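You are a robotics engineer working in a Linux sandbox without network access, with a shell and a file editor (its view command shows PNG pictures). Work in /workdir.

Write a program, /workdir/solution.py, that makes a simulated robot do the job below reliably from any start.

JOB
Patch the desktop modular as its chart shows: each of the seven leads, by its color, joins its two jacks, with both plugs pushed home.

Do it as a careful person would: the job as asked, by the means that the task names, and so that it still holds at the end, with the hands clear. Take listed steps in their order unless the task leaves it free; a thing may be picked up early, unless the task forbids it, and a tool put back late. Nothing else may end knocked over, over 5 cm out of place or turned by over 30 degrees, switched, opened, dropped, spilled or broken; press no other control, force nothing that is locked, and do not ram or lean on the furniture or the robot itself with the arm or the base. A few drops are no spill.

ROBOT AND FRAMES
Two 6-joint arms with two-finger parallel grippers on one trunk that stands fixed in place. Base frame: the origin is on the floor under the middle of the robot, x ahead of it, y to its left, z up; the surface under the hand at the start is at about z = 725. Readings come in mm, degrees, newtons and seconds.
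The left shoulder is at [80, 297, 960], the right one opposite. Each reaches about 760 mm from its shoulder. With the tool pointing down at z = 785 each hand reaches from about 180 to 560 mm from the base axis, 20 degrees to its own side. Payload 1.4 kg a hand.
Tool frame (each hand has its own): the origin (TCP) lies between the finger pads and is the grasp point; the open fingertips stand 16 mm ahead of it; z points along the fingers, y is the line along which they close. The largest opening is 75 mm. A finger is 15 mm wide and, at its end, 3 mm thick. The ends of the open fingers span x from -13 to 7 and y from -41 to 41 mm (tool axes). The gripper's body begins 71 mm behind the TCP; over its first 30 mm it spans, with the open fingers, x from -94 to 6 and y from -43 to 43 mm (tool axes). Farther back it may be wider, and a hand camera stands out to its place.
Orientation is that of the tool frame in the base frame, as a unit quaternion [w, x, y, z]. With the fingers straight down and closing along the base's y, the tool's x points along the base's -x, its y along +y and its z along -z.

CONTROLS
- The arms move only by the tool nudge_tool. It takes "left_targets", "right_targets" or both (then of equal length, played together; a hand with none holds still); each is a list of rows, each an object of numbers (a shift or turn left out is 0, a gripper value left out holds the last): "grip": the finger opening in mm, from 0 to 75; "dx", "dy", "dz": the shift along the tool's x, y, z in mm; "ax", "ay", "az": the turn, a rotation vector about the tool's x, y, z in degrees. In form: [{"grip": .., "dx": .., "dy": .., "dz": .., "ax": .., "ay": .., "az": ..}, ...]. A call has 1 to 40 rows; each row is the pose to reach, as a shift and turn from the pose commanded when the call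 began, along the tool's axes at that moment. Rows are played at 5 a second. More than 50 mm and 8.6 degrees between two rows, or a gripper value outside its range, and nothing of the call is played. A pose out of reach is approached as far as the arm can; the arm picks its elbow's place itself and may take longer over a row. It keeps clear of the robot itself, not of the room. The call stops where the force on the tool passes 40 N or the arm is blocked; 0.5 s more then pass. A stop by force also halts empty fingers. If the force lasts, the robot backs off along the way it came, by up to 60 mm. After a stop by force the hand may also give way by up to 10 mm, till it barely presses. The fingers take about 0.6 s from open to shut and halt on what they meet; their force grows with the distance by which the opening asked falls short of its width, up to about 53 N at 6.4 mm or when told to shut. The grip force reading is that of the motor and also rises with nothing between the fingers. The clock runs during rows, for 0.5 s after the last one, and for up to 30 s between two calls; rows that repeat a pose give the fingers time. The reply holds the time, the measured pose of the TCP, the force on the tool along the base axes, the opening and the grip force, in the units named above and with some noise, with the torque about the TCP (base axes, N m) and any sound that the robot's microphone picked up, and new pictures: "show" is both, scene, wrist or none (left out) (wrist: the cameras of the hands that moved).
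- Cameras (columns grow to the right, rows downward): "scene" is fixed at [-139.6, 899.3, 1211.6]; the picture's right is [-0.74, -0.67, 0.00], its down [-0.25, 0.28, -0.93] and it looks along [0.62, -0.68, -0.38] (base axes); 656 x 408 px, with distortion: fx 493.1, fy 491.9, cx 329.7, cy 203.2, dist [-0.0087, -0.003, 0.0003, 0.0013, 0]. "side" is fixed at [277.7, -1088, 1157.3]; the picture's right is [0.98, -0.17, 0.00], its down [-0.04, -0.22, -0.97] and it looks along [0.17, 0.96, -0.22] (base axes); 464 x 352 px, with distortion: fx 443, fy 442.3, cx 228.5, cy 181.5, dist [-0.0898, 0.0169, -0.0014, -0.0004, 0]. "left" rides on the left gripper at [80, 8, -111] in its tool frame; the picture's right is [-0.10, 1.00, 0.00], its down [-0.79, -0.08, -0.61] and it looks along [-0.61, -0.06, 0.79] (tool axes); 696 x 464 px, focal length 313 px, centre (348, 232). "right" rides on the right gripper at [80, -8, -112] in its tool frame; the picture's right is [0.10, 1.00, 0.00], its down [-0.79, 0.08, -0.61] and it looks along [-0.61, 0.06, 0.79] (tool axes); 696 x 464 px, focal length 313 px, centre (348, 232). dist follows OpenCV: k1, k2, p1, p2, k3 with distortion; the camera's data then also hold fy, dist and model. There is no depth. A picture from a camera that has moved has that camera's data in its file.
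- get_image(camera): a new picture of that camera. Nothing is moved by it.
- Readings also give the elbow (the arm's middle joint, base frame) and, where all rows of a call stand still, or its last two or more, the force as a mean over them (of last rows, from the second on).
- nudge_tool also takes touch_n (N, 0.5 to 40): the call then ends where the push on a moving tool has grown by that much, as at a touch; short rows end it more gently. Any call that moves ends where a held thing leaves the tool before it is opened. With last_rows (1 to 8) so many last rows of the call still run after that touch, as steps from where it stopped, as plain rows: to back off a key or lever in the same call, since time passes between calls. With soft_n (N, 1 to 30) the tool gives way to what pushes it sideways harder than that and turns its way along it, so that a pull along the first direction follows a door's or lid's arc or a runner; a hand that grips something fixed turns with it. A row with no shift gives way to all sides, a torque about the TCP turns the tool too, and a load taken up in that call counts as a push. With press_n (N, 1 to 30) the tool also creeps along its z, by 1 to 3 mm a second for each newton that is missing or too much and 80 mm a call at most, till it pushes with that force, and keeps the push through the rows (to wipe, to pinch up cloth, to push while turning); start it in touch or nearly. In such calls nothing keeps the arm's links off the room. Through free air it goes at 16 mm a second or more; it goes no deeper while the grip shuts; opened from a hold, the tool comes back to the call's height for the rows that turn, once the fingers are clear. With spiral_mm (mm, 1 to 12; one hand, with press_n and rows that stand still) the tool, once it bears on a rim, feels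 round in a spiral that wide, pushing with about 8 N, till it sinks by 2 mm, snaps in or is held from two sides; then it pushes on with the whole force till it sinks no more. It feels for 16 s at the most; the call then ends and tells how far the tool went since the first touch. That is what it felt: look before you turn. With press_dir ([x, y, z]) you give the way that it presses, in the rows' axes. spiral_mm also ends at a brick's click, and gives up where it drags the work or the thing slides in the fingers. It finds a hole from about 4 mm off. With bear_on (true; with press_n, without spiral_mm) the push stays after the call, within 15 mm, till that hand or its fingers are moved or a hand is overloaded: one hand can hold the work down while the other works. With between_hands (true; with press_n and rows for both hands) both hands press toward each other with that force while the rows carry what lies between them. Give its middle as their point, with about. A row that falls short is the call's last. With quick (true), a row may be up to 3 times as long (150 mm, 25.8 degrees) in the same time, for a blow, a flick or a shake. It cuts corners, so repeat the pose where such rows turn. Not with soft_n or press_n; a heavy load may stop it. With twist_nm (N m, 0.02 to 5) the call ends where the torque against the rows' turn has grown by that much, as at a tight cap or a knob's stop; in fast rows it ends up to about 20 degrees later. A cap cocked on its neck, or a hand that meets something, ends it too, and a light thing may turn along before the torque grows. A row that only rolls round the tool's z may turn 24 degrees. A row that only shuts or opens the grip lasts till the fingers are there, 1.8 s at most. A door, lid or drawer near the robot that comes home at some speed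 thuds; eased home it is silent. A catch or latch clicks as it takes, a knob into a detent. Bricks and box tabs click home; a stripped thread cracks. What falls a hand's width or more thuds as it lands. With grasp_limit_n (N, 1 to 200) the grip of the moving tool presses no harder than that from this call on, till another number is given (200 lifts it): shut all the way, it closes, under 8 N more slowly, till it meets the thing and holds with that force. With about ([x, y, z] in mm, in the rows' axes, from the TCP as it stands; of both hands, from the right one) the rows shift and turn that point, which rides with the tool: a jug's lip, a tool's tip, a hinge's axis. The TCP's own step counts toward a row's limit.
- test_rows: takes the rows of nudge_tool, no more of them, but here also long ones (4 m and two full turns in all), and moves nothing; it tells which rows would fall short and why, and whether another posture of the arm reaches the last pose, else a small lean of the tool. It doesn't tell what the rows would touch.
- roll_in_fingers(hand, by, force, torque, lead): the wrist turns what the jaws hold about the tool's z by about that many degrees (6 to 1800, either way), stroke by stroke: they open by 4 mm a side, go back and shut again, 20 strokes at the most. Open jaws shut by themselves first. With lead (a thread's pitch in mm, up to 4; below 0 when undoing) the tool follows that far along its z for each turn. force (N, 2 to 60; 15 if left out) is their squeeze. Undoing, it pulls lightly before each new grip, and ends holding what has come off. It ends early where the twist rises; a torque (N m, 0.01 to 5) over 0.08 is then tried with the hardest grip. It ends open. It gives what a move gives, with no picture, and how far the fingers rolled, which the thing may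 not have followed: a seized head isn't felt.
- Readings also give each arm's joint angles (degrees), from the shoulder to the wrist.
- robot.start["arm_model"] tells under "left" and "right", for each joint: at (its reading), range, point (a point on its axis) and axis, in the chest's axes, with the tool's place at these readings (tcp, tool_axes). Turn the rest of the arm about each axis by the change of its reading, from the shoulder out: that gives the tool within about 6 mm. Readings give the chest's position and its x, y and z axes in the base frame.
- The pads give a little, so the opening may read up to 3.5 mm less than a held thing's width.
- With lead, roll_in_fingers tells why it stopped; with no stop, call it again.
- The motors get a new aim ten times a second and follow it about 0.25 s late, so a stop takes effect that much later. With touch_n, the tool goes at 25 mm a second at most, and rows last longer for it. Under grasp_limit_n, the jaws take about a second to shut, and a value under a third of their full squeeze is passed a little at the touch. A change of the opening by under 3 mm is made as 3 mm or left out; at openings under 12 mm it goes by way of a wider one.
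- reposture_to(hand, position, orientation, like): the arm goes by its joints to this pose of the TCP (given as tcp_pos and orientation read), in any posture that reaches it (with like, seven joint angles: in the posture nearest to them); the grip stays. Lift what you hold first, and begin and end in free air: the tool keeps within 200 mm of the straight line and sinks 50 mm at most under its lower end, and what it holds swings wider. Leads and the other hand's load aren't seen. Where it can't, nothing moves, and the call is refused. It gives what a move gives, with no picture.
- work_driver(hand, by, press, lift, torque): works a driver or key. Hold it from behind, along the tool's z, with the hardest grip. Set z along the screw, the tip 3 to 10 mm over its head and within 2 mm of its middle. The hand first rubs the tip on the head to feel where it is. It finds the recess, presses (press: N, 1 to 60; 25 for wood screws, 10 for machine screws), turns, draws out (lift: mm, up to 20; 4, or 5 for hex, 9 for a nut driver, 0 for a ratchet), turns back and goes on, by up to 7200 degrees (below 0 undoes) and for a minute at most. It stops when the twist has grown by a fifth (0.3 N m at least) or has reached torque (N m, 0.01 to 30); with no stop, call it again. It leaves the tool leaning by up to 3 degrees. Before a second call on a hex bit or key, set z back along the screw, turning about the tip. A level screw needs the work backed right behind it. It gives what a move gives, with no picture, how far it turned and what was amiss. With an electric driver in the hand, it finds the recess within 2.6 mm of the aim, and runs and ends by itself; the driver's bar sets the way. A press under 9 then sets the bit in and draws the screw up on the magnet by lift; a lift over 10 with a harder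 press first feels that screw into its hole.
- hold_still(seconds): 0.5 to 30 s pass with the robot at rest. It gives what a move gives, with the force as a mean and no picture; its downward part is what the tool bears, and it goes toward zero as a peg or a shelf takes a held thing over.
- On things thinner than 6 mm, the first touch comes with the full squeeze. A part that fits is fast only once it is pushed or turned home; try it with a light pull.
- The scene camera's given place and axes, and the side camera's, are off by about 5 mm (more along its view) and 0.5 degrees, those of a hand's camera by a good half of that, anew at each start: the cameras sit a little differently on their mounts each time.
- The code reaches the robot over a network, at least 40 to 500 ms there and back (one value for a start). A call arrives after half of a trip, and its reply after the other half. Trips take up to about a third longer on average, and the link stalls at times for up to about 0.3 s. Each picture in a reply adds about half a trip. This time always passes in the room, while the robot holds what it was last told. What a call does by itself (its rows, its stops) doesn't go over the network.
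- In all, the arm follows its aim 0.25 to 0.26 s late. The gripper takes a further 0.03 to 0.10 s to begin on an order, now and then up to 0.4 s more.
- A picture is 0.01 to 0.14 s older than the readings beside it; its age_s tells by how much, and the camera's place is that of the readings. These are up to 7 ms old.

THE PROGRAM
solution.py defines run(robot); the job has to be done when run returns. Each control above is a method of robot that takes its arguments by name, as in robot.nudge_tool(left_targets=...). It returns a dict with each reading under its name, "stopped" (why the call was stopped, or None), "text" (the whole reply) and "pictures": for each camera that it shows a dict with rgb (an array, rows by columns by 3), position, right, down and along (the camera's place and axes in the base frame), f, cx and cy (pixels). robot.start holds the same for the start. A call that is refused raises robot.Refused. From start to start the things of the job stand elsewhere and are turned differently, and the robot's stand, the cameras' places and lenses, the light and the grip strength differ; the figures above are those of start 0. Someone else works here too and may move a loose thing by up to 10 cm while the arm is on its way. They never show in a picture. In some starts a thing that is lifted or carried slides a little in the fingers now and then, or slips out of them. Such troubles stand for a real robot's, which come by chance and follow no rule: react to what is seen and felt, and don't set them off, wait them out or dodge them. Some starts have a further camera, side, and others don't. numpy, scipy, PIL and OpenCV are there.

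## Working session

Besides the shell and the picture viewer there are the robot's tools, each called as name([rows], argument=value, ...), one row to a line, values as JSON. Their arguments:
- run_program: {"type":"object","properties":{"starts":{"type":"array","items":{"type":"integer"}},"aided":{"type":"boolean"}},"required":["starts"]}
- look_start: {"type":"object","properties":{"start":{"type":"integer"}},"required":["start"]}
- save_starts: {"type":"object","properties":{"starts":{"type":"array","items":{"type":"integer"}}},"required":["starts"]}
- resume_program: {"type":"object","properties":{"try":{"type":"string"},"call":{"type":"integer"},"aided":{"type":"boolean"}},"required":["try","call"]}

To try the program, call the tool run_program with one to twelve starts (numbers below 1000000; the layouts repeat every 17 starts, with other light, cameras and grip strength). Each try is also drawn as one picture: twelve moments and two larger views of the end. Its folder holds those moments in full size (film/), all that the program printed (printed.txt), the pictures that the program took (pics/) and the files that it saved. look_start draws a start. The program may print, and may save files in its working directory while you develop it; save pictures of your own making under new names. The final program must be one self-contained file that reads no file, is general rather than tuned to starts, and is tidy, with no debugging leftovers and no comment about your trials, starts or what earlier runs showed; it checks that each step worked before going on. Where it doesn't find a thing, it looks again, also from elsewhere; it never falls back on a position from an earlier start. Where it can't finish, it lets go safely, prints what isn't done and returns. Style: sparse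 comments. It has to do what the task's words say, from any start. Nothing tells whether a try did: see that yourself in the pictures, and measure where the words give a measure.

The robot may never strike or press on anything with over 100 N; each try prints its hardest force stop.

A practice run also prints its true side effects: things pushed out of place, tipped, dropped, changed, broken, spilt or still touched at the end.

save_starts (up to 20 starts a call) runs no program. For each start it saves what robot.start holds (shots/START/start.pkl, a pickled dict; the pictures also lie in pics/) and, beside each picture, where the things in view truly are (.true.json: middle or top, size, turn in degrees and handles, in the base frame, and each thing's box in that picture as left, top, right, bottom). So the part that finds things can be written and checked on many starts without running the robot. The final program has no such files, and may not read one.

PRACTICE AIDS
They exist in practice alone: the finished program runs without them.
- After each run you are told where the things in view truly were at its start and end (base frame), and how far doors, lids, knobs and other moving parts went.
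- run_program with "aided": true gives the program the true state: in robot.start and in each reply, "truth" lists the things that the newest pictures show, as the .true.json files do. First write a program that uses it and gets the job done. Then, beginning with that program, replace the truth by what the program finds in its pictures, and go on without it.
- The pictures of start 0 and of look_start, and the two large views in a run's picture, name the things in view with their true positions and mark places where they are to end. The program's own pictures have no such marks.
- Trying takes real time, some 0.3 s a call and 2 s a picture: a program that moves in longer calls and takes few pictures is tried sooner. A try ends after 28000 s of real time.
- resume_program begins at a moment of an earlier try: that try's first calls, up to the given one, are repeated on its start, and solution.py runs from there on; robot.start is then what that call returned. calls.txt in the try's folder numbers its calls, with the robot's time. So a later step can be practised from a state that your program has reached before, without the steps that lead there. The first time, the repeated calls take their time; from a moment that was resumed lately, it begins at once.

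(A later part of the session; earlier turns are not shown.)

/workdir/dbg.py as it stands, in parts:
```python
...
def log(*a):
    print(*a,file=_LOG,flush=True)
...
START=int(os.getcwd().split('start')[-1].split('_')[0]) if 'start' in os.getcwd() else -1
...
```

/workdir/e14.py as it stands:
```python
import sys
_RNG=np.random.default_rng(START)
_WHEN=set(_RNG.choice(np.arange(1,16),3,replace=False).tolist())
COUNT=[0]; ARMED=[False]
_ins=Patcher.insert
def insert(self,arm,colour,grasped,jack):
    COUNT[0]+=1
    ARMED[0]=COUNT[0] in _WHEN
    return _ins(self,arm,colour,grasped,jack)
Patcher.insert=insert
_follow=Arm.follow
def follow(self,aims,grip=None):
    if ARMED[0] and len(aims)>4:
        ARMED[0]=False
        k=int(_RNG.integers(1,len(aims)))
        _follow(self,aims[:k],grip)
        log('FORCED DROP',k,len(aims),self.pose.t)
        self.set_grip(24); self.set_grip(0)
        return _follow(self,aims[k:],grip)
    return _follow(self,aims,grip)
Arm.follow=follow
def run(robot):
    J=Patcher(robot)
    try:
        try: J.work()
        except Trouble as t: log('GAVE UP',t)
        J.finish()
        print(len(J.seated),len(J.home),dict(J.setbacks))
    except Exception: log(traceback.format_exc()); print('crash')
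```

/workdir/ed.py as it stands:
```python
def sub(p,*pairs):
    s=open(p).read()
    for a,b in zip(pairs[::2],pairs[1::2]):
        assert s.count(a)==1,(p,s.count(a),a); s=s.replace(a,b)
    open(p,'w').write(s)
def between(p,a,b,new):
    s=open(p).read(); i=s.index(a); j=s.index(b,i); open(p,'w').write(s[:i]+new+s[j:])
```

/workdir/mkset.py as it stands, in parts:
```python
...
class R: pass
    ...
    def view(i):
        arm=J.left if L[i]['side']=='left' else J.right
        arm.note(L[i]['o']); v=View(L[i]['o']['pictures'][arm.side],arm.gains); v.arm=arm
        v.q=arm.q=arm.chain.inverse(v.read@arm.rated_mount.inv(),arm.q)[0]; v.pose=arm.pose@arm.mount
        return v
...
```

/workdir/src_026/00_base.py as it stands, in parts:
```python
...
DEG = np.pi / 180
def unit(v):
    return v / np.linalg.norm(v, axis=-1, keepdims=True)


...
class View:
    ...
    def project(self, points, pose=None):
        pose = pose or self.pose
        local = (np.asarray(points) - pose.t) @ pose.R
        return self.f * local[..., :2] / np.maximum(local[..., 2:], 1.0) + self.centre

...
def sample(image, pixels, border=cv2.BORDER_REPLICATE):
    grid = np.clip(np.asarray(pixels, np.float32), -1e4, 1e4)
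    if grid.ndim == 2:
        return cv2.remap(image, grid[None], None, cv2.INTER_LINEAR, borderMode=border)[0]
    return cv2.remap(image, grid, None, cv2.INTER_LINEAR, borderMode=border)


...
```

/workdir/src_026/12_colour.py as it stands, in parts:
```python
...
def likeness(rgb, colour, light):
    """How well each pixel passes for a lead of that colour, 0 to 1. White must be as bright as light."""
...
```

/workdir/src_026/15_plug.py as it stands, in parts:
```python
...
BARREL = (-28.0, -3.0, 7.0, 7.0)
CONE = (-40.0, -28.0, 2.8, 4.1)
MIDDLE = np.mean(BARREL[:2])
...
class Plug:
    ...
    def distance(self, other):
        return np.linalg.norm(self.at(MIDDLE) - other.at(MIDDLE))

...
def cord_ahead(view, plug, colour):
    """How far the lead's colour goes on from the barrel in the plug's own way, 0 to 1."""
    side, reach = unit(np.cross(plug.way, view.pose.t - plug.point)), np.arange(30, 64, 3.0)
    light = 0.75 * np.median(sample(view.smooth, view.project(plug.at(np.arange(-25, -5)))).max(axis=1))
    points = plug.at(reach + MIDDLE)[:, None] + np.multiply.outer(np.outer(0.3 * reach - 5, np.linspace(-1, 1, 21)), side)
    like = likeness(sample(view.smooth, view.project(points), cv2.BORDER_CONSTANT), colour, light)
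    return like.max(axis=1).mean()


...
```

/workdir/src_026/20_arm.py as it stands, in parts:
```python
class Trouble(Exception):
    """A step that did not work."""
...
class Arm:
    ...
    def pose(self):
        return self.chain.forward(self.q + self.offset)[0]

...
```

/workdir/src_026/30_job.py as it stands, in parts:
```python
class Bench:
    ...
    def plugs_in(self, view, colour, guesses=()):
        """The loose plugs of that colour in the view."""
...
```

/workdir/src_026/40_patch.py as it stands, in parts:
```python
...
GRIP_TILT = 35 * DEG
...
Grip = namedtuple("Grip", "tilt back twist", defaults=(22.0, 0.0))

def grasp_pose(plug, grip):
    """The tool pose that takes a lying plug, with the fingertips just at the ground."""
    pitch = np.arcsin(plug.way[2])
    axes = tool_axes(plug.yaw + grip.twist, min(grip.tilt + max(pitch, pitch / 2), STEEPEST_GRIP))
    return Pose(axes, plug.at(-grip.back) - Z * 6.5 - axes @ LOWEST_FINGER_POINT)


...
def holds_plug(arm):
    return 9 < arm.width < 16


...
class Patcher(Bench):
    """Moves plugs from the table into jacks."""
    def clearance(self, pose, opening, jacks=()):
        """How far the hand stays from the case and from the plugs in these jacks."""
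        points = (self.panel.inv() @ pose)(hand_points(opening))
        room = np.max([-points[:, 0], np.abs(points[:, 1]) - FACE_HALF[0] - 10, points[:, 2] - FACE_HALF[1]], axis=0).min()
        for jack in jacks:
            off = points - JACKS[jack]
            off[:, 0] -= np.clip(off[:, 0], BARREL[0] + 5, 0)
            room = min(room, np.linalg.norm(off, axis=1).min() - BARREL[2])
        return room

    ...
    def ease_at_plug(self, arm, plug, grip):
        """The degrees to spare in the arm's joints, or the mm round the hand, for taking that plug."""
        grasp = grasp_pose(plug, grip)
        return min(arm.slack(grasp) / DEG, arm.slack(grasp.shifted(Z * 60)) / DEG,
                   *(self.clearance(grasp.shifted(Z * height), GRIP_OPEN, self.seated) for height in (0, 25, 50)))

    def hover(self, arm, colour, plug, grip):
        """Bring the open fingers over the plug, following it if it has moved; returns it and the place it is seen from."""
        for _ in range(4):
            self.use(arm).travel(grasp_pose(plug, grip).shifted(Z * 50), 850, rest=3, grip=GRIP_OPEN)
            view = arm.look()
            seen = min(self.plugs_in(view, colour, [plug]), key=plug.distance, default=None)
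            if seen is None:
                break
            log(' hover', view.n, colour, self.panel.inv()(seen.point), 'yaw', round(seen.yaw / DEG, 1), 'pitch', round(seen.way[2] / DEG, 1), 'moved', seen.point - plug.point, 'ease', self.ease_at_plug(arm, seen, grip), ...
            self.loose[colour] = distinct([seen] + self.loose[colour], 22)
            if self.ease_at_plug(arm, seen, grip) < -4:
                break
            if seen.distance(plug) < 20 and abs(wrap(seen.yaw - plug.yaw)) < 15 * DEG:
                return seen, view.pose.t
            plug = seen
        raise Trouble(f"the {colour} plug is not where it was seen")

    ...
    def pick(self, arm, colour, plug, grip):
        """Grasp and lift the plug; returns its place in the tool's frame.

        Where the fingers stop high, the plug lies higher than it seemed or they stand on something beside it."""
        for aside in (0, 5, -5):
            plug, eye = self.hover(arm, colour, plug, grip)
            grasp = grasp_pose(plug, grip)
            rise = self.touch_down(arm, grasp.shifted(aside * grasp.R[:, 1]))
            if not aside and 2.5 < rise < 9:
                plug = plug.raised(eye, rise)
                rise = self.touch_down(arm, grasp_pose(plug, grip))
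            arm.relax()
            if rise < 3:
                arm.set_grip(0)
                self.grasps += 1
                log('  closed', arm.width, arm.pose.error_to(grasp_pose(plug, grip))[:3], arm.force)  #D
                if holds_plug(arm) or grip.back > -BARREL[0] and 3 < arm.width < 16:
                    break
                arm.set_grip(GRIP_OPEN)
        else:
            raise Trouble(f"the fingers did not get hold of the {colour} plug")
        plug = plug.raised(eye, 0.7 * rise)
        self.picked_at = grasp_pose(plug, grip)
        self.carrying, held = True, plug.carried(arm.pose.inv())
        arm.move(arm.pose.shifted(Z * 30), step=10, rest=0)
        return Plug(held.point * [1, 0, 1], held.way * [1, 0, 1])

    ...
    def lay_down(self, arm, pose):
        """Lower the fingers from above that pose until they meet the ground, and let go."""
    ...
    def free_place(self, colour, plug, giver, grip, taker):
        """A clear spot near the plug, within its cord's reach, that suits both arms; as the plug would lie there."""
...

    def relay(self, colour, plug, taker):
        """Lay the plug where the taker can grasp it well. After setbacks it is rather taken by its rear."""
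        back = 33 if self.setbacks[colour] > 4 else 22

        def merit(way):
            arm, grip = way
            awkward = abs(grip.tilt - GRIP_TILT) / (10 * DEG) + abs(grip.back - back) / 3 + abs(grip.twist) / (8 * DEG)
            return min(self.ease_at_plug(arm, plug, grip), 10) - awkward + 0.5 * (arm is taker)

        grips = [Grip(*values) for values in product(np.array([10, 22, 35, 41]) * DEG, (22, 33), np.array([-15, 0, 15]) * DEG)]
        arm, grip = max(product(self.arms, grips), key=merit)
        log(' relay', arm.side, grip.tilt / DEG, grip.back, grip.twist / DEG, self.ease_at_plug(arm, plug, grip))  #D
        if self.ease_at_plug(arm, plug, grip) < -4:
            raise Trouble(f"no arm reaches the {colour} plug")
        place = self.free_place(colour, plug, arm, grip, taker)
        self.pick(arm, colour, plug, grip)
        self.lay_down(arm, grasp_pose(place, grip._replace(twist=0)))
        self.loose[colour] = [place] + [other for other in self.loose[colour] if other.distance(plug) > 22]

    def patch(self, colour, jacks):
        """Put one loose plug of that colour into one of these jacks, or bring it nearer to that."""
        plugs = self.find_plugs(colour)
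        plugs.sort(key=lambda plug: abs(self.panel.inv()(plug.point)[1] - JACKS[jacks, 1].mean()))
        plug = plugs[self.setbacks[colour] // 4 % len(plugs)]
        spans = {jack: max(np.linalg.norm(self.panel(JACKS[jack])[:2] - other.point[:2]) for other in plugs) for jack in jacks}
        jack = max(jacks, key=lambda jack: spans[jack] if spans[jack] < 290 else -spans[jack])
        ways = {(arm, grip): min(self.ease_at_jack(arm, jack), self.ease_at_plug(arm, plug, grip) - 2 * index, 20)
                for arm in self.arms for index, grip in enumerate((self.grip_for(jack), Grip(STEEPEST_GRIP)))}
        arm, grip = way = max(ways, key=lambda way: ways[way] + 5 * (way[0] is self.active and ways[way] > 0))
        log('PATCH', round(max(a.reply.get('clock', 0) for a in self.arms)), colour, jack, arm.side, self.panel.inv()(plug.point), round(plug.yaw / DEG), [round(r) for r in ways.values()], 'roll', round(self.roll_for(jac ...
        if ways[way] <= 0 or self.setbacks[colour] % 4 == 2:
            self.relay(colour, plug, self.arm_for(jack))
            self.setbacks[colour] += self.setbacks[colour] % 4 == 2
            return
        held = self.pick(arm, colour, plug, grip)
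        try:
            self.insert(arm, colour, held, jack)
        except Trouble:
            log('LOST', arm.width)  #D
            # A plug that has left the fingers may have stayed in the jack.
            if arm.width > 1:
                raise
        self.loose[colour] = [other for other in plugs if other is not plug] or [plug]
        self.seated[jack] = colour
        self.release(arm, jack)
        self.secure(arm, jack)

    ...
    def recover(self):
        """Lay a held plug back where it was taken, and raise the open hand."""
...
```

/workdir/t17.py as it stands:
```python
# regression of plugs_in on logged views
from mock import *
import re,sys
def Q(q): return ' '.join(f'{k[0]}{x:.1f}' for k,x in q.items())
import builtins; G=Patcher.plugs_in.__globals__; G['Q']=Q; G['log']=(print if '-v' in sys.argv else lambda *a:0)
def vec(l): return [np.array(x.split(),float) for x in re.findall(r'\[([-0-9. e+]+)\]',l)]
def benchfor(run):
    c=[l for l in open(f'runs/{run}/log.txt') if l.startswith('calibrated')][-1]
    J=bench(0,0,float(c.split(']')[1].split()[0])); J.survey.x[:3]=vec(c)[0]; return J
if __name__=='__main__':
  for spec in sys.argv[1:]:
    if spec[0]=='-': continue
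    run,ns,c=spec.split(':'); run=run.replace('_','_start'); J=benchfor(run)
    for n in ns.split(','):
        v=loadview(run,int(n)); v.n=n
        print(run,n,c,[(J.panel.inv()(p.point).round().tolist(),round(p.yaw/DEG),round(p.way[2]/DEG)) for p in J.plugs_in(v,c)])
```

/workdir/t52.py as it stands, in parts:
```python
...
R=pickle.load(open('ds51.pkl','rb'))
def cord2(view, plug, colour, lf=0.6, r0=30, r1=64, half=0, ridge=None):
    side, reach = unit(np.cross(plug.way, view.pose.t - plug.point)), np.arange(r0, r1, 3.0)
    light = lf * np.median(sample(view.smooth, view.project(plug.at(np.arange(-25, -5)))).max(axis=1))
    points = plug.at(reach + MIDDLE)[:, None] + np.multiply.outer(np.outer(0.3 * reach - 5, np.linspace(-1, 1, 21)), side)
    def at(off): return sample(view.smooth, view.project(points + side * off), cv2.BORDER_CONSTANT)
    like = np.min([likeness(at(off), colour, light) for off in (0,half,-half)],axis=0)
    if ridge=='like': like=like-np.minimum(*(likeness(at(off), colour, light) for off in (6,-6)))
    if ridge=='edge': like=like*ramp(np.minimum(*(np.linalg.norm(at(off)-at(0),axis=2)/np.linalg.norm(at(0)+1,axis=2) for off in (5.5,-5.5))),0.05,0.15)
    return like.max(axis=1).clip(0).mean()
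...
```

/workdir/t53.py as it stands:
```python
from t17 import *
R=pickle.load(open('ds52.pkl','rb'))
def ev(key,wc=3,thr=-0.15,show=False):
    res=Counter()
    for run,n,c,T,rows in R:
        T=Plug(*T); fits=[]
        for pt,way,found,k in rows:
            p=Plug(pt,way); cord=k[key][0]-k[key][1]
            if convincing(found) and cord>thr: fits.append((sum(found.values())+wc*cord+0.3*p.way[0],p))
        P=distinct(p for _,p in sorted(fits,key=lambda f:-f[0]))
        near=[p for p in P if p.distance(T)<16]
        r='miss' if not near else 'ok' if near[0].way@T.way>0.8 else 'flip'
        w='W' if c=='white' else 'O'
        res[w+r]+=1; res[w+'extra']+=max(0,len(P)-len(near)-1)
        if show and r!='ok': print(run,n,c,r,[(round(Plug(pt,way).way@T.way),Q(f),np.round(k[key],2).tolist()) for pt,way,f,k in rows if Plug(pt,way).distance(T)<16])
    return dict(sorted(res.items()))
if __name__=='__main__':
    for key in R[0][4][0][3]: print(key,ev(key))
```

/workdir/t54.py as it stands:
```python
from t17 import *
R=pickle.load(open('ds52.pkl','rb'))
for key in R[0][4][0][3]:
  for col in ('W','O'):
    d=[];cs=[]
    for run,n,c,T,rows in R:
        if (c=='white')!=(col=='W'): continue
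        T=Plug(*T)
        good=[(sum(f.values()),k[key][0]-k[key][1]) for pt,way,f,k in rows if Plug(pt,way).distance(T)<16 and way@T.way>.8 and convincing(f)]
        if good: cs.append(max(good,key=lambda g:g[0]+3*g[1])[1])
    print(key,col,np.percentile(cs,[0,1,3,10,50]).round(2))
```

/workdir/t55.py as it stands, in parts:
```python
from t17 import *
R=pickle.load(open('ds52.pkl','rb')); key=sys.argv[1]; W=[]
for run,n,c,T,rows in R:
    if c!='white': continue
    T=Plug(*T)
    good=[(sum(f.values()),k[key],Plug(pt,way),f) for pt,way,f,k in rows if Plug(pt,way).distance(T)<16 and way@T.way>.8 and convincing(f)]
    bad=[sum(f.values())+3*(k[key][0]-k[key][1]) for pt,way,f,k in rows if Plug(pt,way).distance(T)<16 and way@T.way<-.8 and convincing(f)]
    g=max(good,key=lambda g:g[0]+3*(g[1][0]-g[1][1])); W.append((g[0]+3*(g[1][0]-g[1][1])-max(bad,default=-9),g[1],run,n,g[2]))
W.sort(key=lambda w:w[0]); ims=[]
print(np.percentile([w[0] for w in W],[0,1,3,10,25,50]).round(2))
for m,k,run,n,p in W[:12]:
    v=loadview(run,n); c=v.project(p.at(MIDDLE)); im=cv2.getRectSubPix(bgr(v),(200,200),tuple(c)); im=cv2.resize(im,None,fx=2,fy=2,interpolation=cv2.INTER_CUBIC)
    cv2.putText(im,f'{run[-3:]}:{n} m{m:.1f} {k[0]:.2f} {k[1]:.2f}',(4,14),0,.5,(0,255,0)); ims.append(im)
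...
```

View /workdir/v/a.png

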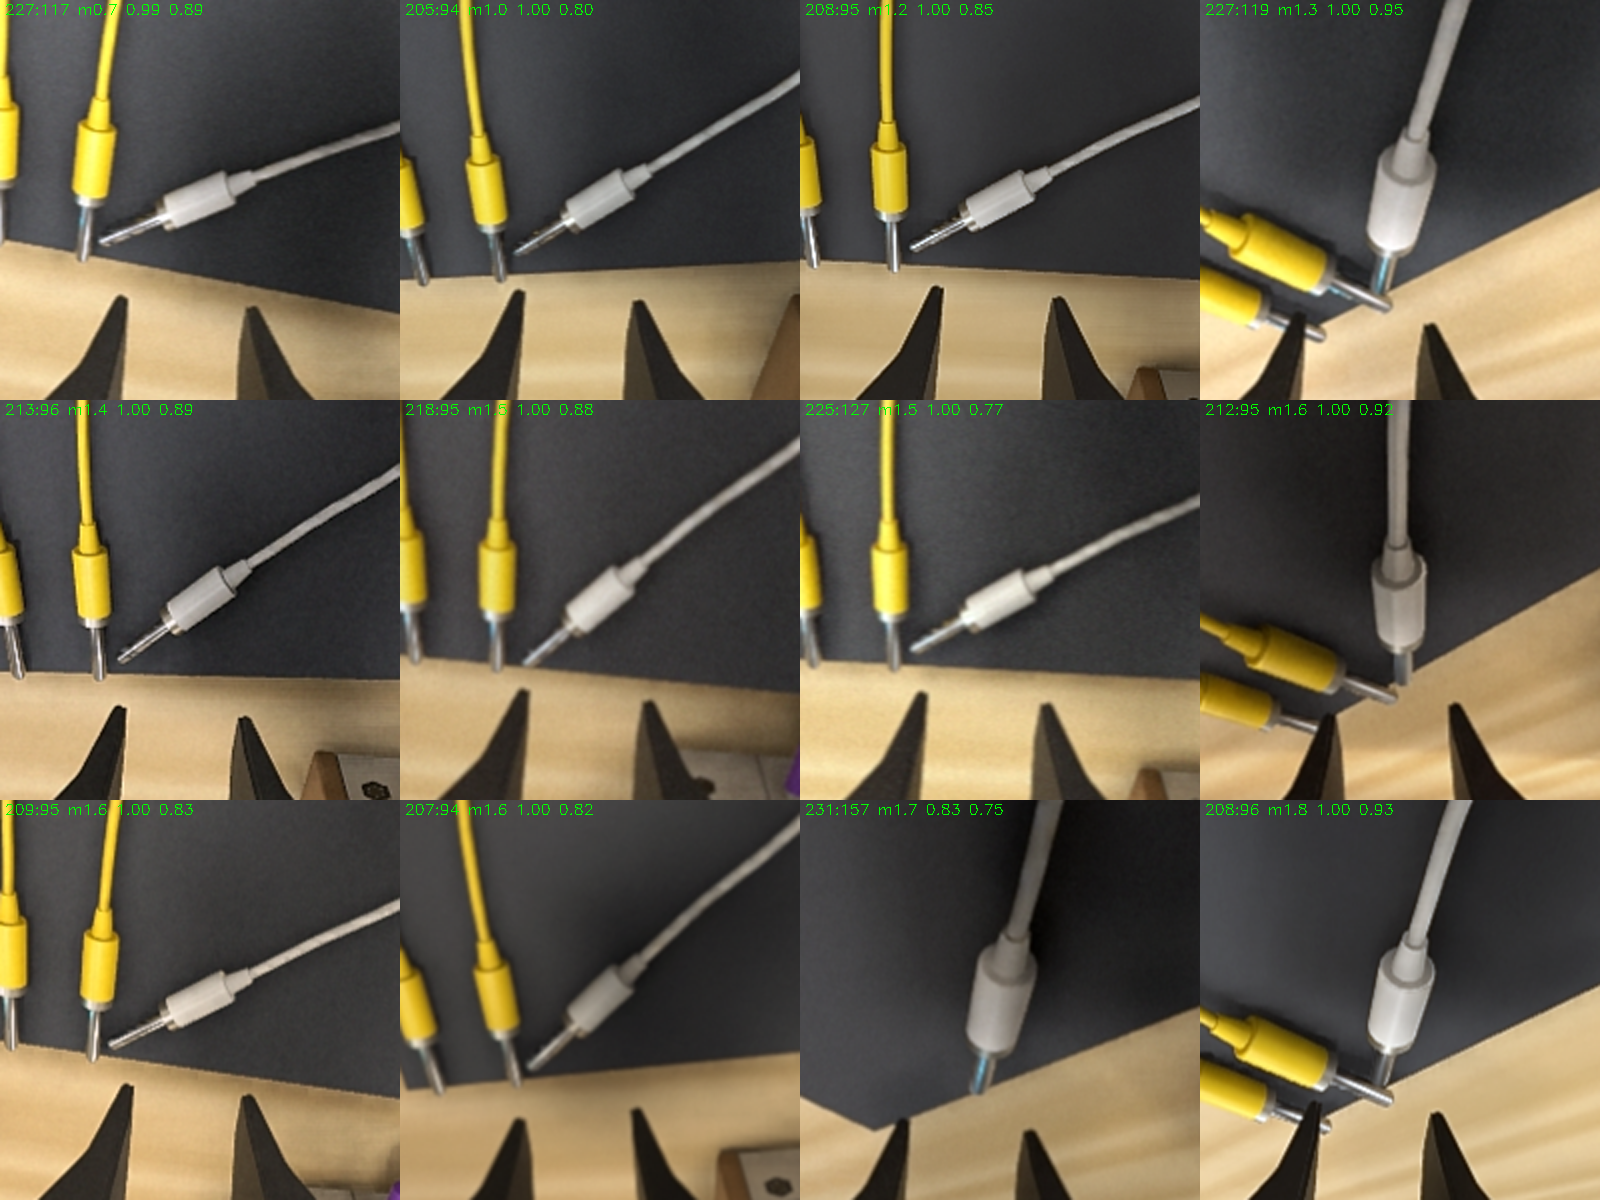

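```bash
cd /workdir && python3 - <<'E'
s=open('t52.py').read()
i=s.index('def cord2'); j=s.index('out=[]')
s=s[:i]+'''def cord2(view, plug, colour, lf=0.6, r0=30, r1=64, quad=0, n=21, pw=1):
    side, reach = unit(np.cross(plug.way, view.pose.t - plug.point)), np.arange(r0, r1, 2.0)
    light = lf * np.median(sample(view.smooth, view.project(plug.at(np.arange(-25, -5)))).max(axis=1))
    spread = (reach-quad)**2/(r1-quad)**2*(0.3*r1-5) if quad else 0.3 * reach - 5
    points = plug.at(reach + MIDDLE)[:, None] + np.multiply.outer(np.outer(spread, np.linspace(-1, 1, n)), side)
    like = likeness(sample(view.smooth, view.project(points), cv2.BORDER_CONSTANT), colour, light)
    return like.mean(axis=0).max()**pw
from functools import partial as P
FS={'old':cord_ahead,'ray':cord2,'rayfar':P(cord2,r0=32,r1=80,n=31),'quad':P(cord2,quad=10),'quadfar':P(cord2,r0=32,r1=80,quad=10,n=31),'quadfar.5':P(cord2,r0=32,r1=80,quad=10,n=31,lf=.5),'rayfar.5':P(cord2,r0=32,r1=80,n=31,lf=.5),'rayfar36':P(cord2,r0=38,r1=80,n=31,lf=.55)}
'''+s[j:]
open('t52.py','w').write(s)
E
python3 t52.py; python3 t53.py; python3 t54.py | paste - -; for k in ray rayfar quad quadfar quadfar.5 rayfar.5 rayfar36; do echo -n "$k "; python3 t55.py $k; done
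```

```text
old {'Oextra': 0, 'Ook': 209, 'Wextra': 3, 'Wflip': 4, 'Wok': 132}
ray {'Oextra': 0, 'Ook': 209, 'Wextra': 2, 'Wok': 136}
rayfar {'Oextra': 0, 'Ook': 209, 'Wextra': 2, 'Wok': 136}
quad {'Oextra': 0, 'Ook': 209, 'Wextra': 2, 'Wok': 136}
quadfar {'Oextra': 0, 'Ook': 209, 'Wextra': 2, 'Wok': 136}
quadfar.5 {'Oextra': 0, 'Ook': 209, 'Wextra': 3, 'Wok': 136}
rayfar.5 {'Oextra': 0, 'Ook': 209, 'Wextra': 3, 'Wok': 136}
rayfar36 {'Oextra': 0, 'Ook': 209, 'Wextra': 3, 'Wok': 136}
old W [-0.48 -0.35 -0.1   0.16  0.52]	old O [0.39 0.42 0.86 1.   1.  ]
ray W [0.04 0.21 0.25 0.3  0.47]	ray O [0.26 0.38 0.86 1.   1.  ]
rayfar W [0.16 0.22 0.3  0.39 0.64]	rayfar O [0.25 0.33 0.71 0.89 1.  ]
quad W [0.02 0.19 0.26 0.3  0.47]	quad O [0.2  0.38 0.86 1.   1.  ]
quadfar W [0.19 0.22 0.31 0.4  0.64]	quadfar O [0.14 0.34 0.77 0.91 1.  ]
quadfar.5 W [0.08 0.16 0.25 0.37 0.6 ]	quadfar.5 O [0.14 0.34 0.77 0.91 1.  ]
rayfar.5 W [0.09 0.15 0.27 0.36 0.6 ]	rayfar.5 O [0.25 0.33 0.71 0.89 1.  ]
rayfar36 W [0.14 0.29 0.32 0.4  0.7 ]	rayfar36 O [0.14 0.29 0.67 0.87 1.  ]
ray [1.55 1.79 2.49 3.15 3.7  4.73]
rayfar [2.22 2.46 3.05 3.85 4.47 5.42]
quad [1.61 1.76 2.4  3.16 3.74 4.75]
quadfar [2.43 2.6  3.12 3.89 4.49 5.44]
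quadfar.5 [2.18 2.46 3.01 3.55 4.36 5.23]
rayfar.5 [1.91 2.52 2.96 3.67 4.43 5.19]
rayfar36 [2.06 2.72 3.22 3.89 4.88 5.79]
```

```bash
cd /workdir && python3 - <<'E'
from ed import *
sub('src/15_plug.py',
'np.arange(30, 64, 3.0)\n    light = 0.75 *','np.arange(32, 80, 2.0)\n    light = 0.6 *',
'np.linspace(-1, 1, 21)), side)','np.linspace(-1, 1, 31)), side)',
'return like.max(axis=1).mean()','return like.mean(axis=0).max()')
between('src/40_patch.py','    def relay(self','    def patch(self','''    def relay(self, colour, plug, taker):
        """Lay the plug where the taker can grasp it well. It is taken by its barrel, else by its rear or its cord."""
        def merit(way):
            arm, grip = way
            awkward = abs(grip.tilt - GRIP_TILT) / (10 * DEG) + grip.back / 3 + abs(grip.twist) / (8 * DEG)
            return min(self.ease_at_plug(arm, plug, grip), 10) - awkward + 0.5 * (arm is taker)

        angles = list(product((10, 22, 35, 41), (-15, 0, 15)))
        ways = [max(product(self.arms, [Grip(tilt * DEG, back, twist * DEG) for tilt, twist in angles]), key=merit)
                for back in (22, 33, 60)]
        for arm, grip in sorted(ways, key=merit, reverse=True):
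            log(' relay', arm.side, grip.tilt / DEG, grip.back, grip.twist / DEG, self.ease_at_plug(arm, plug, grip))  #D
            if self.ease_at_plug(arm, plug, grip) < -4:
                continue
            place = self.free_place(colour, plug, arm, grip, taker)
            try:
                self.pick(arm, colour, plug, grip)
            except Trouble:
                self.recover()
                continue
            self.lay_down(arm, grasp_pose(place, grip._replace(twist=0)))
            self.loose[colour] = [place] + [other for other in self.loose[colour] if other.distance(plug) > 22]
            return
        raise Trouble(f"the {colour} plug cannot be taken up")

''')
sub('src/40_patch.py',
'np.clip(off[:, 0], BARREL[0] + 5, 0)','np.clip(off[:, 0], CONE[0], 0)',
'''            seen = min(self.plugs_in(view, colour, [plug]), key=plug.distance, default=None)
''','''            # A grip behind the barrel may do with the look from above.
            seen = min(self.plugs_in(view, colour, [plug]), key=plug.distance, default=None if on_barrel(grip) else plug)
''',
'if holds_plug(arm) or grip.back > -BARREL[0] and 3 < arm.width < 16:','if holds_plug(arm) or not on_barrel(grip) and 2 < arm.width < 16:',
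'''def grasp_pose(plug, grip):''','''def on_barrel(grip):
    return grip.back < -BARREL[0]


def grasp_pose(plug, grip):''')
s=open('e14.py').read()
s=s.replace("def run(robot):","""_pick=Patcher.pick
def pick(self,arm,colour,plug,grip):
    if START%2==0 and sys._getframe(1).f_code.co_name=='relay' and grip.back<50 and self.setbacks[colour]<4:
        log('FORCED FAIL',grip.back); raise Trouble('forced')
    return _pick(self,arm,colour,plug,grip)
Patcher.pick=pick
def run(robot):""")
open('e15.py','w').write(s)
E
grep -n "clearance(" src/*.py; ./mk.sh e15.py
```

```text
src/40_patch.py:54:    def clearance(self, pose, opening, jacks=()):
src/40_patch.py:97:                   *(self.clearance(grasp.shifted(Z * height), GRIP_OPEN, self.seated) for height in (0, 25, 50)))
src/40_patch.py:185:            if self.clearance(self.aimed(self.panel, jack, held, depth), 13) > room:
src/40_patch.py:242:            while nod > 0 and self.clearance(self.panel @ panel.inv() @ swayed(goal, mouth, panel.R @ Y * nod), 13) < 1:
```

run_program(starts=[232,234,235,236,238,240])

```text
start 232: the program ran to its end; ended at 2266 s after 1696 calls; force stops 0; side effects: none; picture: runs/027_start232/film.png
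truly, at the start (base frame, mm): red synth lead middle [282.0, 520.0, 740.0]; red synth plug middle [406.0, 538.0, 744.0], turned -90.0 degrees; red synth plug middle [406.0, 501.0, 744.0], turned -90.0 degrees; orange synth lead middle [281.0, 298.0, 740.0]; orange synth plug middle [405.0, 315.0, 744.0], turned -90.0 degrees; orange synth plug middle [405.0, 279.0, 744.0], turned -90.0 degrees; yellow synth lead middle [274.0, -243.0, 740.0]; yellow synth plug middle [398.0, -226.0, 744.0], turned -91.0 degrees; yellow synth plug middle [398.0, -263.0, 744.0], turned -91.0 degrees; green synth lead middle [281.0, 372.0, 740.0]; green synth plug middle [405.0, 389.0, 744.0], turned -90.0 degrees; green synth plug middle [405.0, 353.0, 744.0], turned -90.0 degrees; blue synth lead middle [282.0, 446.0, 740.0]; blue synth plug middle [406.0, 464.0, 744.0], turned -90.0 degrees; blue synth plug middle [406.0, 427.0, 744.0], turned -90.0 degrees; purple synth lead middle [276.0, -95.0, 740.0]
truly, at the end (base frame, mm): red synth lead middle [394.0, 273.0, 761.0]; red synth plug middle [504.0, 223.0, 759.0], turned -86.0 degrees; red synth plug middle [496.0, 336.0, 801.0], turned -86.0 degrees; orange synth lead middle [401.0, 191.0, 741.0]; orange synth plug middle [498.0, 318.0, 759.0], turned -86.0 degrees; orange synth plug middle [515.0, 79.0, 759.0], turned -86.0 degrees; yellow synth lead middle [402.0, 202.0, 773.0]; yellow synth plug middle [500.0, 288.0, 801.0], turned 94.0 degrees; yellow synth plug middle [510.0, 127.0, 759.0], turned 94.0 degrees; green synth lead middle [386.0, 206.0, 755.0]; green synth plug middle [503.0, 241.0, 801.0], turned -86.0 degrees; green synth plug middle [508.0, 175.0, 759.0], turned -86.0 degrees; blue synth lead middle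 [426.0, 75.0, 757.0]; blue synth plug middle [518.0, 31.0, 759.0], turned -86.0 degrees; blue synth plug middle [507.0, 193.0, 801.0], turned -86.0 degrees; purple synth lead middle [409.0, 43.0, 758.0]
14 14 {'purple': 7, 'white': 3, 'yellow': 1}

start 234: the program ran to its end; ended at 1931 s after 1036 calls; force stops 0; side effects: none; picture: runs/027_start234/film.png
truly, at the start (base frame, mm): red synth lead middle [288.0, 571.0, 740.0]; red synth plug middle [412.0, 589.0, 744.0], turned -90.0 degrees; red synth plug middle [412.0, 552.0, 744.0], turned -90.0 degrees; orange synth lead middle [288.0, 349.0, 740.0]; orange synth plug middle [412.0, 367.0, 744.0], turned -90.0 degrees; orange synth plug middle [412.0, 330.0, 744.0], turned -90.0 degrees; yellow synth lead middle [280.0, -192.0, 740.0]; yellow synth plug middle [404.0, -170.0, 744.0], turned -88.0 degrees; yellow synth plug middle [405.0, -206.0, 744.0], turned -88.0 degrees; green synth lead middle [288.0, 423.0, 740.0]; green synth plug middle [412.0, 441.0, 744.0], turned -90.0 degrees; green synth plug middle [412.0, 404.0, 744.0], turned -90.0 degrees; blue synth lead middle [288.0, 497.0, 740.0]; blue synth plug middle [412.0, 515.0, 744.0], turned -90.0 degrees; blue synth plug middle [412.0, 478.0, 744.0], turned -90.0 degrees; purple synth lead middle [275.0, -44.0, 740.0]
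truly, at the end (base frame, mm): red synth lead middle [368.0, 289.0, 756.0]; red synth plug middle [478.0, 237.0, 759.0], turned -85.0 degrees; red synth plug middle [468.0, 350.0, 801.0], turned -84.0 degrees; orange synth lead middle [376.0, 204.0, 741.0]; orange synth plug middle [470.0, 332.0, 759.0], turned -84.0 degrees; orange synth plug middle [492.0, 94.0, 759.0], turned -85.0 degrees; yellow synth lead middle [375.0, 211.0, 769.0]; yellow synth plug middle [487.0, 141.0, 759.0], turned -85.0 degrees; yellow synth plug middle [472.0, 303.0, 801.0], turned -85.0 degrees; green synth lead middle [360.0, 218.0, 755.0]; green synth plug middle [477.0, 255.0, 801.0], turned -85.0 degrees; green synth plug middle [483.0, 189.0, 759.0], turned -85.0 degrees; blue synth lead middle [394.0, 126.0, 753.0]; blue synth plug middle [496.0, 46.0, 759.0], turned -85.0 degrees; blue synth plug middle [481.0, 207.0, 801.0], turned -84.0 degrees; purple synth lead middle [377.0, 50.0, 756.0]
14 14 {'green': 3, 'purple': 1}

start 235: the program ran to its end; ended at 1455 s after 937 calls; force stops 0; side effects: none; picture: runs/027_start235/film.png
truly, at the start (base frame, mm): red synth lead middle [285.0, 570.0, 740.0]; red synth plug middle [410.0, 581.0, 744.0], turned -94.0 degrees; red synth plug middle [407.0, 544.0, 744.0], turned -94.0 degrees; orange synth lead middle [271.0, 348.0, 740.0]; orange synth plug middle [396.0, 359.0, 744.0], turned -94.0 degrees; orange synth plug middle [393.0, 322.0, 744.0], turned -94.0 degrees; yellow synth lead middle [283.0, -183.0, 740.0]; yellow synth plug middle [407.0, -167.0, 744.0], turned -91.0 degrees; yellow synth plug middle [406.0, -204.0, 744.0], turned -91.0 degrees; green synth lead middle [275.0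, 422.0, 740.0]; green synth plug middle [400.0, 433.0, 744.0], turned -94.0 degrees; green synth plug middle [398.0, 396.0, 744.0], turned -94.0 degrees; blue synth lead middle [280.0, 496.0, 740.0]; blue synth plug middle [405.0, 507.0, 744.0], turned -94.0 degrees; blue synth plug middle [403.0, 470.0, 744.0], turned -94.0 degrees; purple synth lead middle [286.0, -35.0, 740.0]
truly, at the end (base frame, mm): red synth lead middle [380.0, 288.0, 757.0]; red synth plug middle [485.0, 225.0, 759.0], turned -90.0 degrees; red synth plug middle [486.0, 339.0, 801.0], turned -90.0 degrees; orange synth lead middle [401.0, 202.0, 746.0]; orange synth plug middle [485.0, 81.0, 759.0], turned -91.0 degrees; orange synth plug middle [486.0, 321.0, 759.0], turned -90.0 degrees; yellow synth lead middle [378.0, 204.0, 772.0]; yellow synth plug middle [485.0, 129.0, 759.0], turned -90.0 degrees; yellow synth plug middle [486.0, 291.0, 801.0], turned -90.0 degrees; green synth lead middle [366.0, 216.0, 755.0]; green synth plug middle [486.0, 243.0, 801.0], turned -90.0 degrees; green synth plug middle [486.0, 177.0, 759.0], turned -90.0 degrees; blue synth lead middle [385.0, 123.0, 760.0]; blue synth plug middle [485.0, 33.0, 759.0], turned -90.0 degrees; blue synth plug middle [485.0, 195.0, 801.0], turned -90.0 degrees; purple synth lead middle [367.0, 49.0, 756.0]
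14 14 {'blue': 3, 'yellow': 1}

start 236: the program ran to its end; ended at 1737 s after 1184 calls; force stops 0; side effects: none; picture: runs/027_start236/film.png
truly, at the start (base frame, mm): red synth lead middle [338.0, 571.0, 740.0]; red synth plug middle [462.0, 589.0, 744.0], turned -90.0 degrees; red synth plug middle [462.0, 552.0, 744.0], turned -90.0 degrees; orange synth lead middle [338.0, 349.0, 740.0]; orange synth plug middle [462.0, 367.0, 744.0], turned -90.0 degrees; orange synth plug middle [462.0, 331.0, 744.0], turned -90.0 degrees; yellow synth lead middle [338.0, -194.0, 740.0]; yellow synth plug middle [462.0, -176.0, 744.0], turned -90.0 degrees; yellow synth plug middle [462.0, -212.0, 744.0], turned -90.0 degrees; green synth lead middle [338.0, 423.0, 740.0]; green synth plug middle [462.0, 441.0, 744.0], turned -90.0 degrees; green synth plug middle [462.0, 405.0, 744.0], turned -90.0 degrees; blue synth lead middle [338.0, 497.0, 740.0]; blue synth plug middle [462.0, 516.0, 744.0], turned -90.0 degrees; blue synth plug middle [462.0, 478.0, 744.0], turned -90.0 degrees; purple synth lead middle [338.0, -46.0, 740.0]
truly, at the end (base frame, mm): red synth lead middle [422.0, 287.0, 756.0]; red synth plug middle [526.0, 222.0, 759.0], turned -91.0 degrees; red synth plug middle [528.0, 336.0, 801.0], turned -91.0 degrees; orange synth lead middle [441.0, 201.0, 746.0]; orange synth plug middle [523.0, 78.0, 759.0], turned -91.0 degrees; orange synth plug middle [527.0, 318.0, 759.0], turned -91.0 degrees; yellow synth lead middle [419.0, 207.0, 769.0]; yellow synth plug middle [524.0, 126.0, 759.0], turned -91.0 degrees; yellow synth plug middle [527.0, 288.0, 801.0], turned -91.0 degrees; green synth lead middle [406.0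, 215.0, 755.0]; green synth plug middle [526.0, 240.0, 801.0], turned -91.0 degrees; green synth plug middle [525.0, 174.0, 759.0], turned -91.0 degrees; blue synth lead middle [429.0, 122.0, 752.0]; blue synth plug middle [522.0, 30.0, 759.0], turned -91.0 degrees; blue synth plug middle [525.0, 192.0, 801.0], turned -91.0 degrees; purple synth lead middle [404.0, 48.0, 756.0]
14 14 {'blue': 1, 'white': 4}

start 238: the program ran to its end; ended at 2330 s after 1581 calls; force stops 0; side effects: none; picture: runs/027_start238/film.png
truly, at the start (base frame, mm): red synth lead middle [333.0, 568.0, 740.0]; red synth plug middle [457.0, 582.0, 744.0], turned -92.0 degrees; red synth plug middle [456.0, 545.0, 744.0], turned -92.0 degrees; orange synth lead middle [326.0, 346.0, 740.0]; orange synth plug middle [450.0, 360.0, 744.0], turned -92.0 degrees; orange synth plug middle [449.0, 324.0, 744.0], turned -92.0 degrees; yellow synth lead middle [338.0, -194.0, 740.0]; yellow synth plug middle [462.0, -176.0, 744.0], turned -90.0 degrees; yellow synth plug middle [462.0, -213.0, 744.0], turned -90.0 degrees; green synth lead middle [328.0, 420.0, 740.0]; green synth plug middle [452.0, 434.0, 744.0], turned -92.0 degrees; green synth plug middle [451.0, 397.0, 744.0], turned -92.0 degrees; blue synth lead middle [330.0, 493.0, 740.0]; blue synth plug middle [455.0, 508.0, 744.0], turned -92.0 degrees; blue synth plug middle [453.0, 471.0, 744.0], turned -92.0 degrees; purple synth lead middle [338.0, -46.0, 740.0]
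truly, at the end (base frame, mm): red synth lead middle [436.0, 328.0, 759.0]; red synth plug middle [547.0, 277.0, 759.0], turned -85.0 degrees; red synth plug middle [537.0, 391.0, 801.0], turned -85.0 degrees; orange synth lead middle [444.0, 244.0, 743.0]; orange synth plug middle [538.0, 373.0, 759.0], turned -84.0 degrees; orange synth plug middle [560.0, 134.0, 759.0], turned -85.0 degrees; yellow synth lead middle [489.0, 269.0, 776.0]; yellow synth plug middle [541.0, 343.0, 801.0], turned 94.0 degrees; yellow synth plug middle [556.0, 182.0, 759.0], turned -85.0 degrees; green synth lead middle [439.0, 252.0, 749.0]; green synth plug middle [545.0, 295.0, 801.0], turned -85.0 degrees; green synth plug middle [552.0, 229.0, 759.0], turned -85.0 degrees; blue synth lead middle [482.0, 150.0, 757.0]; blue synth plug middle [550.0, 247.0, 801.0], turned -85.0 degrees; blue synth plug middle [564.0, 86.0, 759.0], turned -85.0 degrees; purple synth lead middle [450.0, 90.0, 749.0]
14 14 {'green': 3, 'blue': 4, 'yellow': 4}

start 240: the program ran to its end; ended at 2319 s after 1541 calls; force stops 1, the hardest at 40 N; side effects: none; picture: runs/027_start240/film.png
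truly, at the start (base frame, mm): red synth lead middle [328.0, 579.0, 740.0]; red synth plug middle [452.0, 592.0, 744.0], turned -93.0 degrees; red synth plug middle [450.0, 555.0, 744.0], turned -93.0 degrees; orange synth lead middle [317.0, 357.0, 740.0]; orange synth plug middle [442.0, 370.0, 744.0], turned -93.0 degrees; orange synth plug middle [440.0, 333.0, 744.0], turned -93.0 degrees; yellow synth lead middle [325.0, -188.0, 740.0]; yellow synth plug middle [448.0, -164.0, 744.0], turned -87.0 degrees; yellow synth plug middle [449.0, -201.0, 744.0], turned -87.0 degrees; green synth lead middle [320.0, 431.0, 740.0]; green synth plug middle [445.0, 444.0, 744.0], turned -93.0 degrees; green synth plug middle [443.0, 407.0, 744.0], turned -93.0 degrees; blue synth lead middle [324.0, 505.0, 740.0]; blue synth plug middle [449.0, 518.0, 744.0], turned -93.0 degrees; blue synth plug middle [447.0, 481.0, 744.0], turned -93.0 degrees; purple synth lead middle [318.0, -41.0, 740.0]
truly, at the end (base frame, mm): red synth lead middle [425.0, 269.0, 752.0]; red synth plug middle [535.0, 220.0, 759.0], turned -84.0 degrees; red synth plug middle [522.0, 334.0, 801.0], turned -83.0 degrees; orange synth lead middle [462.0, 157.0, 747.0]; orange synth plug middle [549.0, 77.0, 759.0], turned -83.0 degrees; orange synth plug middle [524.0, 316.0, 759.0], turned -83.0 degrees; yellow synth lead middle [441.0, 191.0, 768.0]; yellow synth plug middle [545.0, 125.0, 759.0], turned -84.0 degrees; yellow synth plug middle [528.0, 286.0, 801.0], turned -83.0 degrees; green synth lead middle [416.0, 198.0, 754.0]; green synth plug middle [531.0, 238.0, 801.0], turned -84.0 degrees; green synth plug middle [540.0, 173.0, 759.0], turned -84.0 degrees; blue synth lead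 middle [454.0, 110.0, 747.0]; blue synth plug middle [556.0, 30.0, 759.0], turned -84.0 degrees; blue synth plug middle [538.0, 191.0, 801.0], turned -84.0 degrees; purple synth lead middle [440.0, 67.0, 747.0]
not done: no purple plug is home in jack 8 of the lower row
13 13 {'green': 1, 'purple': 12, 'yellow': 1}
```

```bash
cd /workdir && cat > tr.sh <<'E'
#!/bin/bash
# troubles of a run, compact
for d in runs/$1*; do echo "== $d"; grep "^PATCH\|^TROUBLE\|^FORCED\|^LOST\|^ relay\|^  closed\|^  down\|force on the tool\|leant" $d/log.txt | python3 -c "
import sys,re
B=[]
for l in sys.stdin:
    l=l.strip()
    if l.startswith('PATCH'):
        m=re.match(r'PATCH (\d+) (\w+) (\d+) (\w)\w+ \[(.*?)\] (\S+)',l); B.append(['%s %s j%s %s (%s) %s:'%(*m.groups()[:4],','.join(str(round(float(x))) for x in m[5].split()),m[6])])
    elif not B: continue
    elif l.startswith('relay'): p=l.split(); B[-1].append('relay(%s t%.0f b%s e%.0f)'%(p[1][0],float(p[2]),p[3],float(p[5])))
    elif l.startswith('closed'): B[-1].append('w'+l.split()[1])
    elif l.startswith('down'): B[-1].append('d%.0f'%-float(l.split(']')[0].split()[-1]))
    elif l.startswith('FORCED'): B[-1].append('F'+l.split()[1])
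    elif l.startswith('TROUBLE'): B[-1].append('!'+l[12:60].replace('plug','').replace('has come out of its jack','out'))
    elif l.startswith('LOST'): B[-1].append(l)
    else: B[-1].append('LEANT' if 'leant' in l else 'STOP')
for b in B:
    if len(b)>3: print(' '.join(b)[:300])
"; done
E
chmod +x tr.sh; ./tr.sh 027
```

```text
== runs/027_start232
700 purple j5 l (-129,-208,-36) 0: d-2 w12.2 FDROP LOST 0.0 !purple  out
748 purple j5 r (-77,-85,-36) 17: d-4 w12.9 LOST 12.5 !purple  did not go into its jack
917 purple j5 l (-66,-85,-41) 7: relay(l t35 b22 e26) FFAIL relay(l t35 b33 e37) FFAIL relay(l t35 b60 e58) d-3 w0.0 d-3 w0.0 d-5 w0.0 !purple  cannot be taken up
991 purple j5 l (-65,-85,-43) 7: d-2 w12.5 LOST 12.5 !purple  did not go into its jack
1224 white j17 r (-139,-325,-31) -61: d-3 w12.2 FDROP LOST 0.0 !white  out
1268 white j17 r (-60,-224,-47) -46: d-3 w12.5 FDROP LOST 0.0 !white  out
1312 white j17 r (-50,-233,-48) -44: relay(r t41 b22 e17) FFAIL relay(r t35 b33 e16) FFAIL relay(r t35 b60 e32) d7 d1 w0.0 d6 d9 !white  cannot be taken up
1469 yellow j13 r (-142,-357,-35) -1: d-3 w12.2 LOST 12.5 !yellow  did not go into its jack
1893 purple j16 l (-52,-101,-47) -15: d4 d-3 w12.5 LOST 12.5 !purple  did not go into its jack
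2123 purple j16 l (-55,-124,-44) -31: relay(l t41 b33 e12) d-1 w12.5
== runs/027_start234
505 green j12 l (-51,260,-39) -2: d-2 w12.2 FDROP LOST 0.0 !green  out
564 green j12 l (-43,136,-48) -10: d-4 w12.9 FDROP LOST 0.0 !green  out
622 green j12 l (-63,26,-46) -26: relay(l t35 b22 e28) FFAIL relay(l t35 b33 e34) FFAIL relay(l t35 b60 e27) d-1 w2.0 d-1 w1.7 d-1 w1.7 !green  cannot be taken up
1262 purple j16 r (-106,-206,-40) -37: d-1 w12.5 FDROP LOST 0.0 !purple  out
== runs/027_start235
556 blue j3 l (-87,331,-41) -6: d-1 w12.2 FDROP LOST 0.0 !blue  out
676 blue j15 l (-91,369,-34) 68: d-2 w12.5 FDROP LOST 0.0 !blue  out
736 blue j15 l (-95,-63,-48) -65: relay(l t35 b22 e32) d-1 w12.5
1202 yellow j13 l (-84,-308,-33) -3: d-2 w12.2 FDROP LOST 0.0 !yellow  out
== runs/027_start236
546 blue j3 l (-68,341,-35) 1: d-1 w12.3 FDROP LOST 0.0 !blue  out
963 white j6 r (-64,-240,-33) 2: d-3 w12.3 FDROP LOST 0.0 !white  out
1005 white j6 l (-37,-70,-48) 14: relay(r t41 b33 e8) FFAIL relay(r t41 b22 e5) FFAIL relay(r t35 b60 e28) d-3 w1.5 d-3 w2.0 d-4 w2.2
1096 white j6 r (-86,-185,-35) 20: d-3 w12.5 LOST 12.5 !white  did not go into its jack
1247 white j6 r (-83,-182,-35) 21: relay(r t35 b22 e50) FFAIL relay(r t35 b33 e49) FFAIL relay(r t35 b60 e42) d-3 w2.6
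1402 white j17 r (-71,-280,-37) -46: d-3 w12.5 FDROP LOST 0.0 !white  out
== runs/027_start238
420 green j12 l (-82,214,-42) -1: d-2 w12.2 FDROP LOST 0.0 !green  out
467 green j12 l (-60,33,-48) -11: d-1 w12.6 FDROP LOST 0.0 !green  out
513 green j12 l (-48,28,-48) -14: relay(l t35 b22 e15) FFAIL relay(l t35 b33 e25) FFAIL relay(l t35 b60 e40) d0 w2.0 d-0 w2.0 d0 w1.5 !green  cannot be taken up
764 blue j3 l (-73,287,-42) -2: d-2 w12.6 FDROP LOST 0.0 !blue  out
809 blue j3 l (-28,122,-48) -14: relay(l t41 b33 e6) FFAIL relay(l t41 b22 e3) FFAIL relay(l t35 b60 e21) d2 w2.0 d2 w1.5 d3 w2.0 !blue  cannot be taken up
892 blue j3 l (-28,117,-48) -22: relay(l t41 b33 e10) FFAIL relay(l t41 b22 e3) FFAIL relay(l t35 b60 e23) d1 w1.5 d2 w2.0 d3 !blue  cannot be taken up
973 blue j3 l (-26,121,-48) -25: relay(l t41 b33 e5) FFAIL relay(l t41 b22 e-1) FFAIL relay(l t35 b60 e17) d1 w1.7 d3 w1.5 d3 w1.7 !blue  cannot be taken up
1251 yellow j13 l (-131,-359,-33) 1: relay(r t35 b22 e45) FFAIL relay(r t35 b33 e43) FFAIL relay(r t35 b60 e36) d-2 w2.0 d-1 w1.9 d-2 w1.5 !yellow  cannot be taken up
1332 yellow j13 l (-130,-359,-34) 2: relay(r t35 b22 e46) FFAIL relay(r t35 b33 e43) FFAIL relay(r t35 b60 e37) d-2 w1.9 d-1 w1.9 d-1 w1.9 !yellow  cannot be taken up
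1414 yellow j13 l (-130,-360,-35) 4: relay(r t35 b22 e46) FFAIL relay(r t35 b33 e43) FFAIL relay(r t35 b60 e36) d-3 w1.9 d-3 w2.0 d-2 w2.0 !yellow  cannot be taken up
1496 yellow j13 l (-131,-360,-34) 9: relay(r t35 b22 e45) FFAIL relay(r t35 b33 e42) FFAIL relay(r t35 b60 e36) d-2 w1.0 d-2 w1.9 d-3 w2.0 !yellow  cannot be taken up
1659 blue j15 l (-27,112,-48) -18: relay(l t41 b33 e7) d19 d11 d0 w12.6
2046 yellow j13 l (-134,-394,-33) 1: relay(r t35 b22 e43) d-3 w12.2
2090 yellow j13 l (-129,-360,-37) 3: relay(r t35 b22 e46) d-2 w12.6
== runs/027_start240
513 green j2 l (-64,320,-36) 61: d-3 w12.5 FDROP LOST 0.0 !green  out
809 purple j5 l (-121,-141,-34) 3: d-4 w12.5 FDROP LOST 0.0 !purple  out
859 purple j5 r (-93,-79,-40) 7: d-5 w12.9 !purple  out
1026 purple j5 l (-26,-34,-48) -6: relay(l t41 b33 e11) FFAIL relay(l t41 b22 e1) FFAIL relay(r t35 b60 e25) d-2 w1.6 d6 d-3 w2.3
1133 purple j5 r (-145,-39,-47) 41: d-0 w12.5 FDROP LOST 0.0 !purple  out
1347 yellow j13 r (-132,-289,-33) 2: d-2 w12.5 STOP LOST 12.5 !yellow  did not go into its jack
1526 yellow j13 l (-119,-303,-31) -36: d6 d-6 w5.5 d-2 w12.5
1770 purple j5 r (-128,-189,-48) -37: d7 d1 w12.5 !purple  out !right arm was stopped: out of reach
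1922 purple j16 l (-31,-30,-48) -1: relay(l t41 b33 e8) d-1 w12.5
2115 purple j16 l (-31,-58,-47) -23: relay(l t41 b33 e2) d-2 w9.8
2152 purple j16 l (-29,-61,-47) -40: relay(l t41 b22 e-2) relay(l t41 b33 e-3) d10 d10 d10 relay(l t41 b60 e4) !purple  cannot be taken up
2254 purple j16 l (-21,-62,-48) -43: relay(l t41 b22 e-9) relay(l t41 b33 e-6) relay(l t41 b60 e-4) !purple  cannot be taken up
2280 purple j16 l (-21,-62,-48) -45: relay(l t41 b22 e-8) relay(l t41 b33 e-6) relay(l t35 b60 e-5) !purple  cannot be taken up
2296 purple j16 l (-18,-60,-48) -41: relay(l t41 b22 e-9) relay(l t41 b33 e-6) relay(l t41 b60 e-4) !purple  cannot be taken up
```

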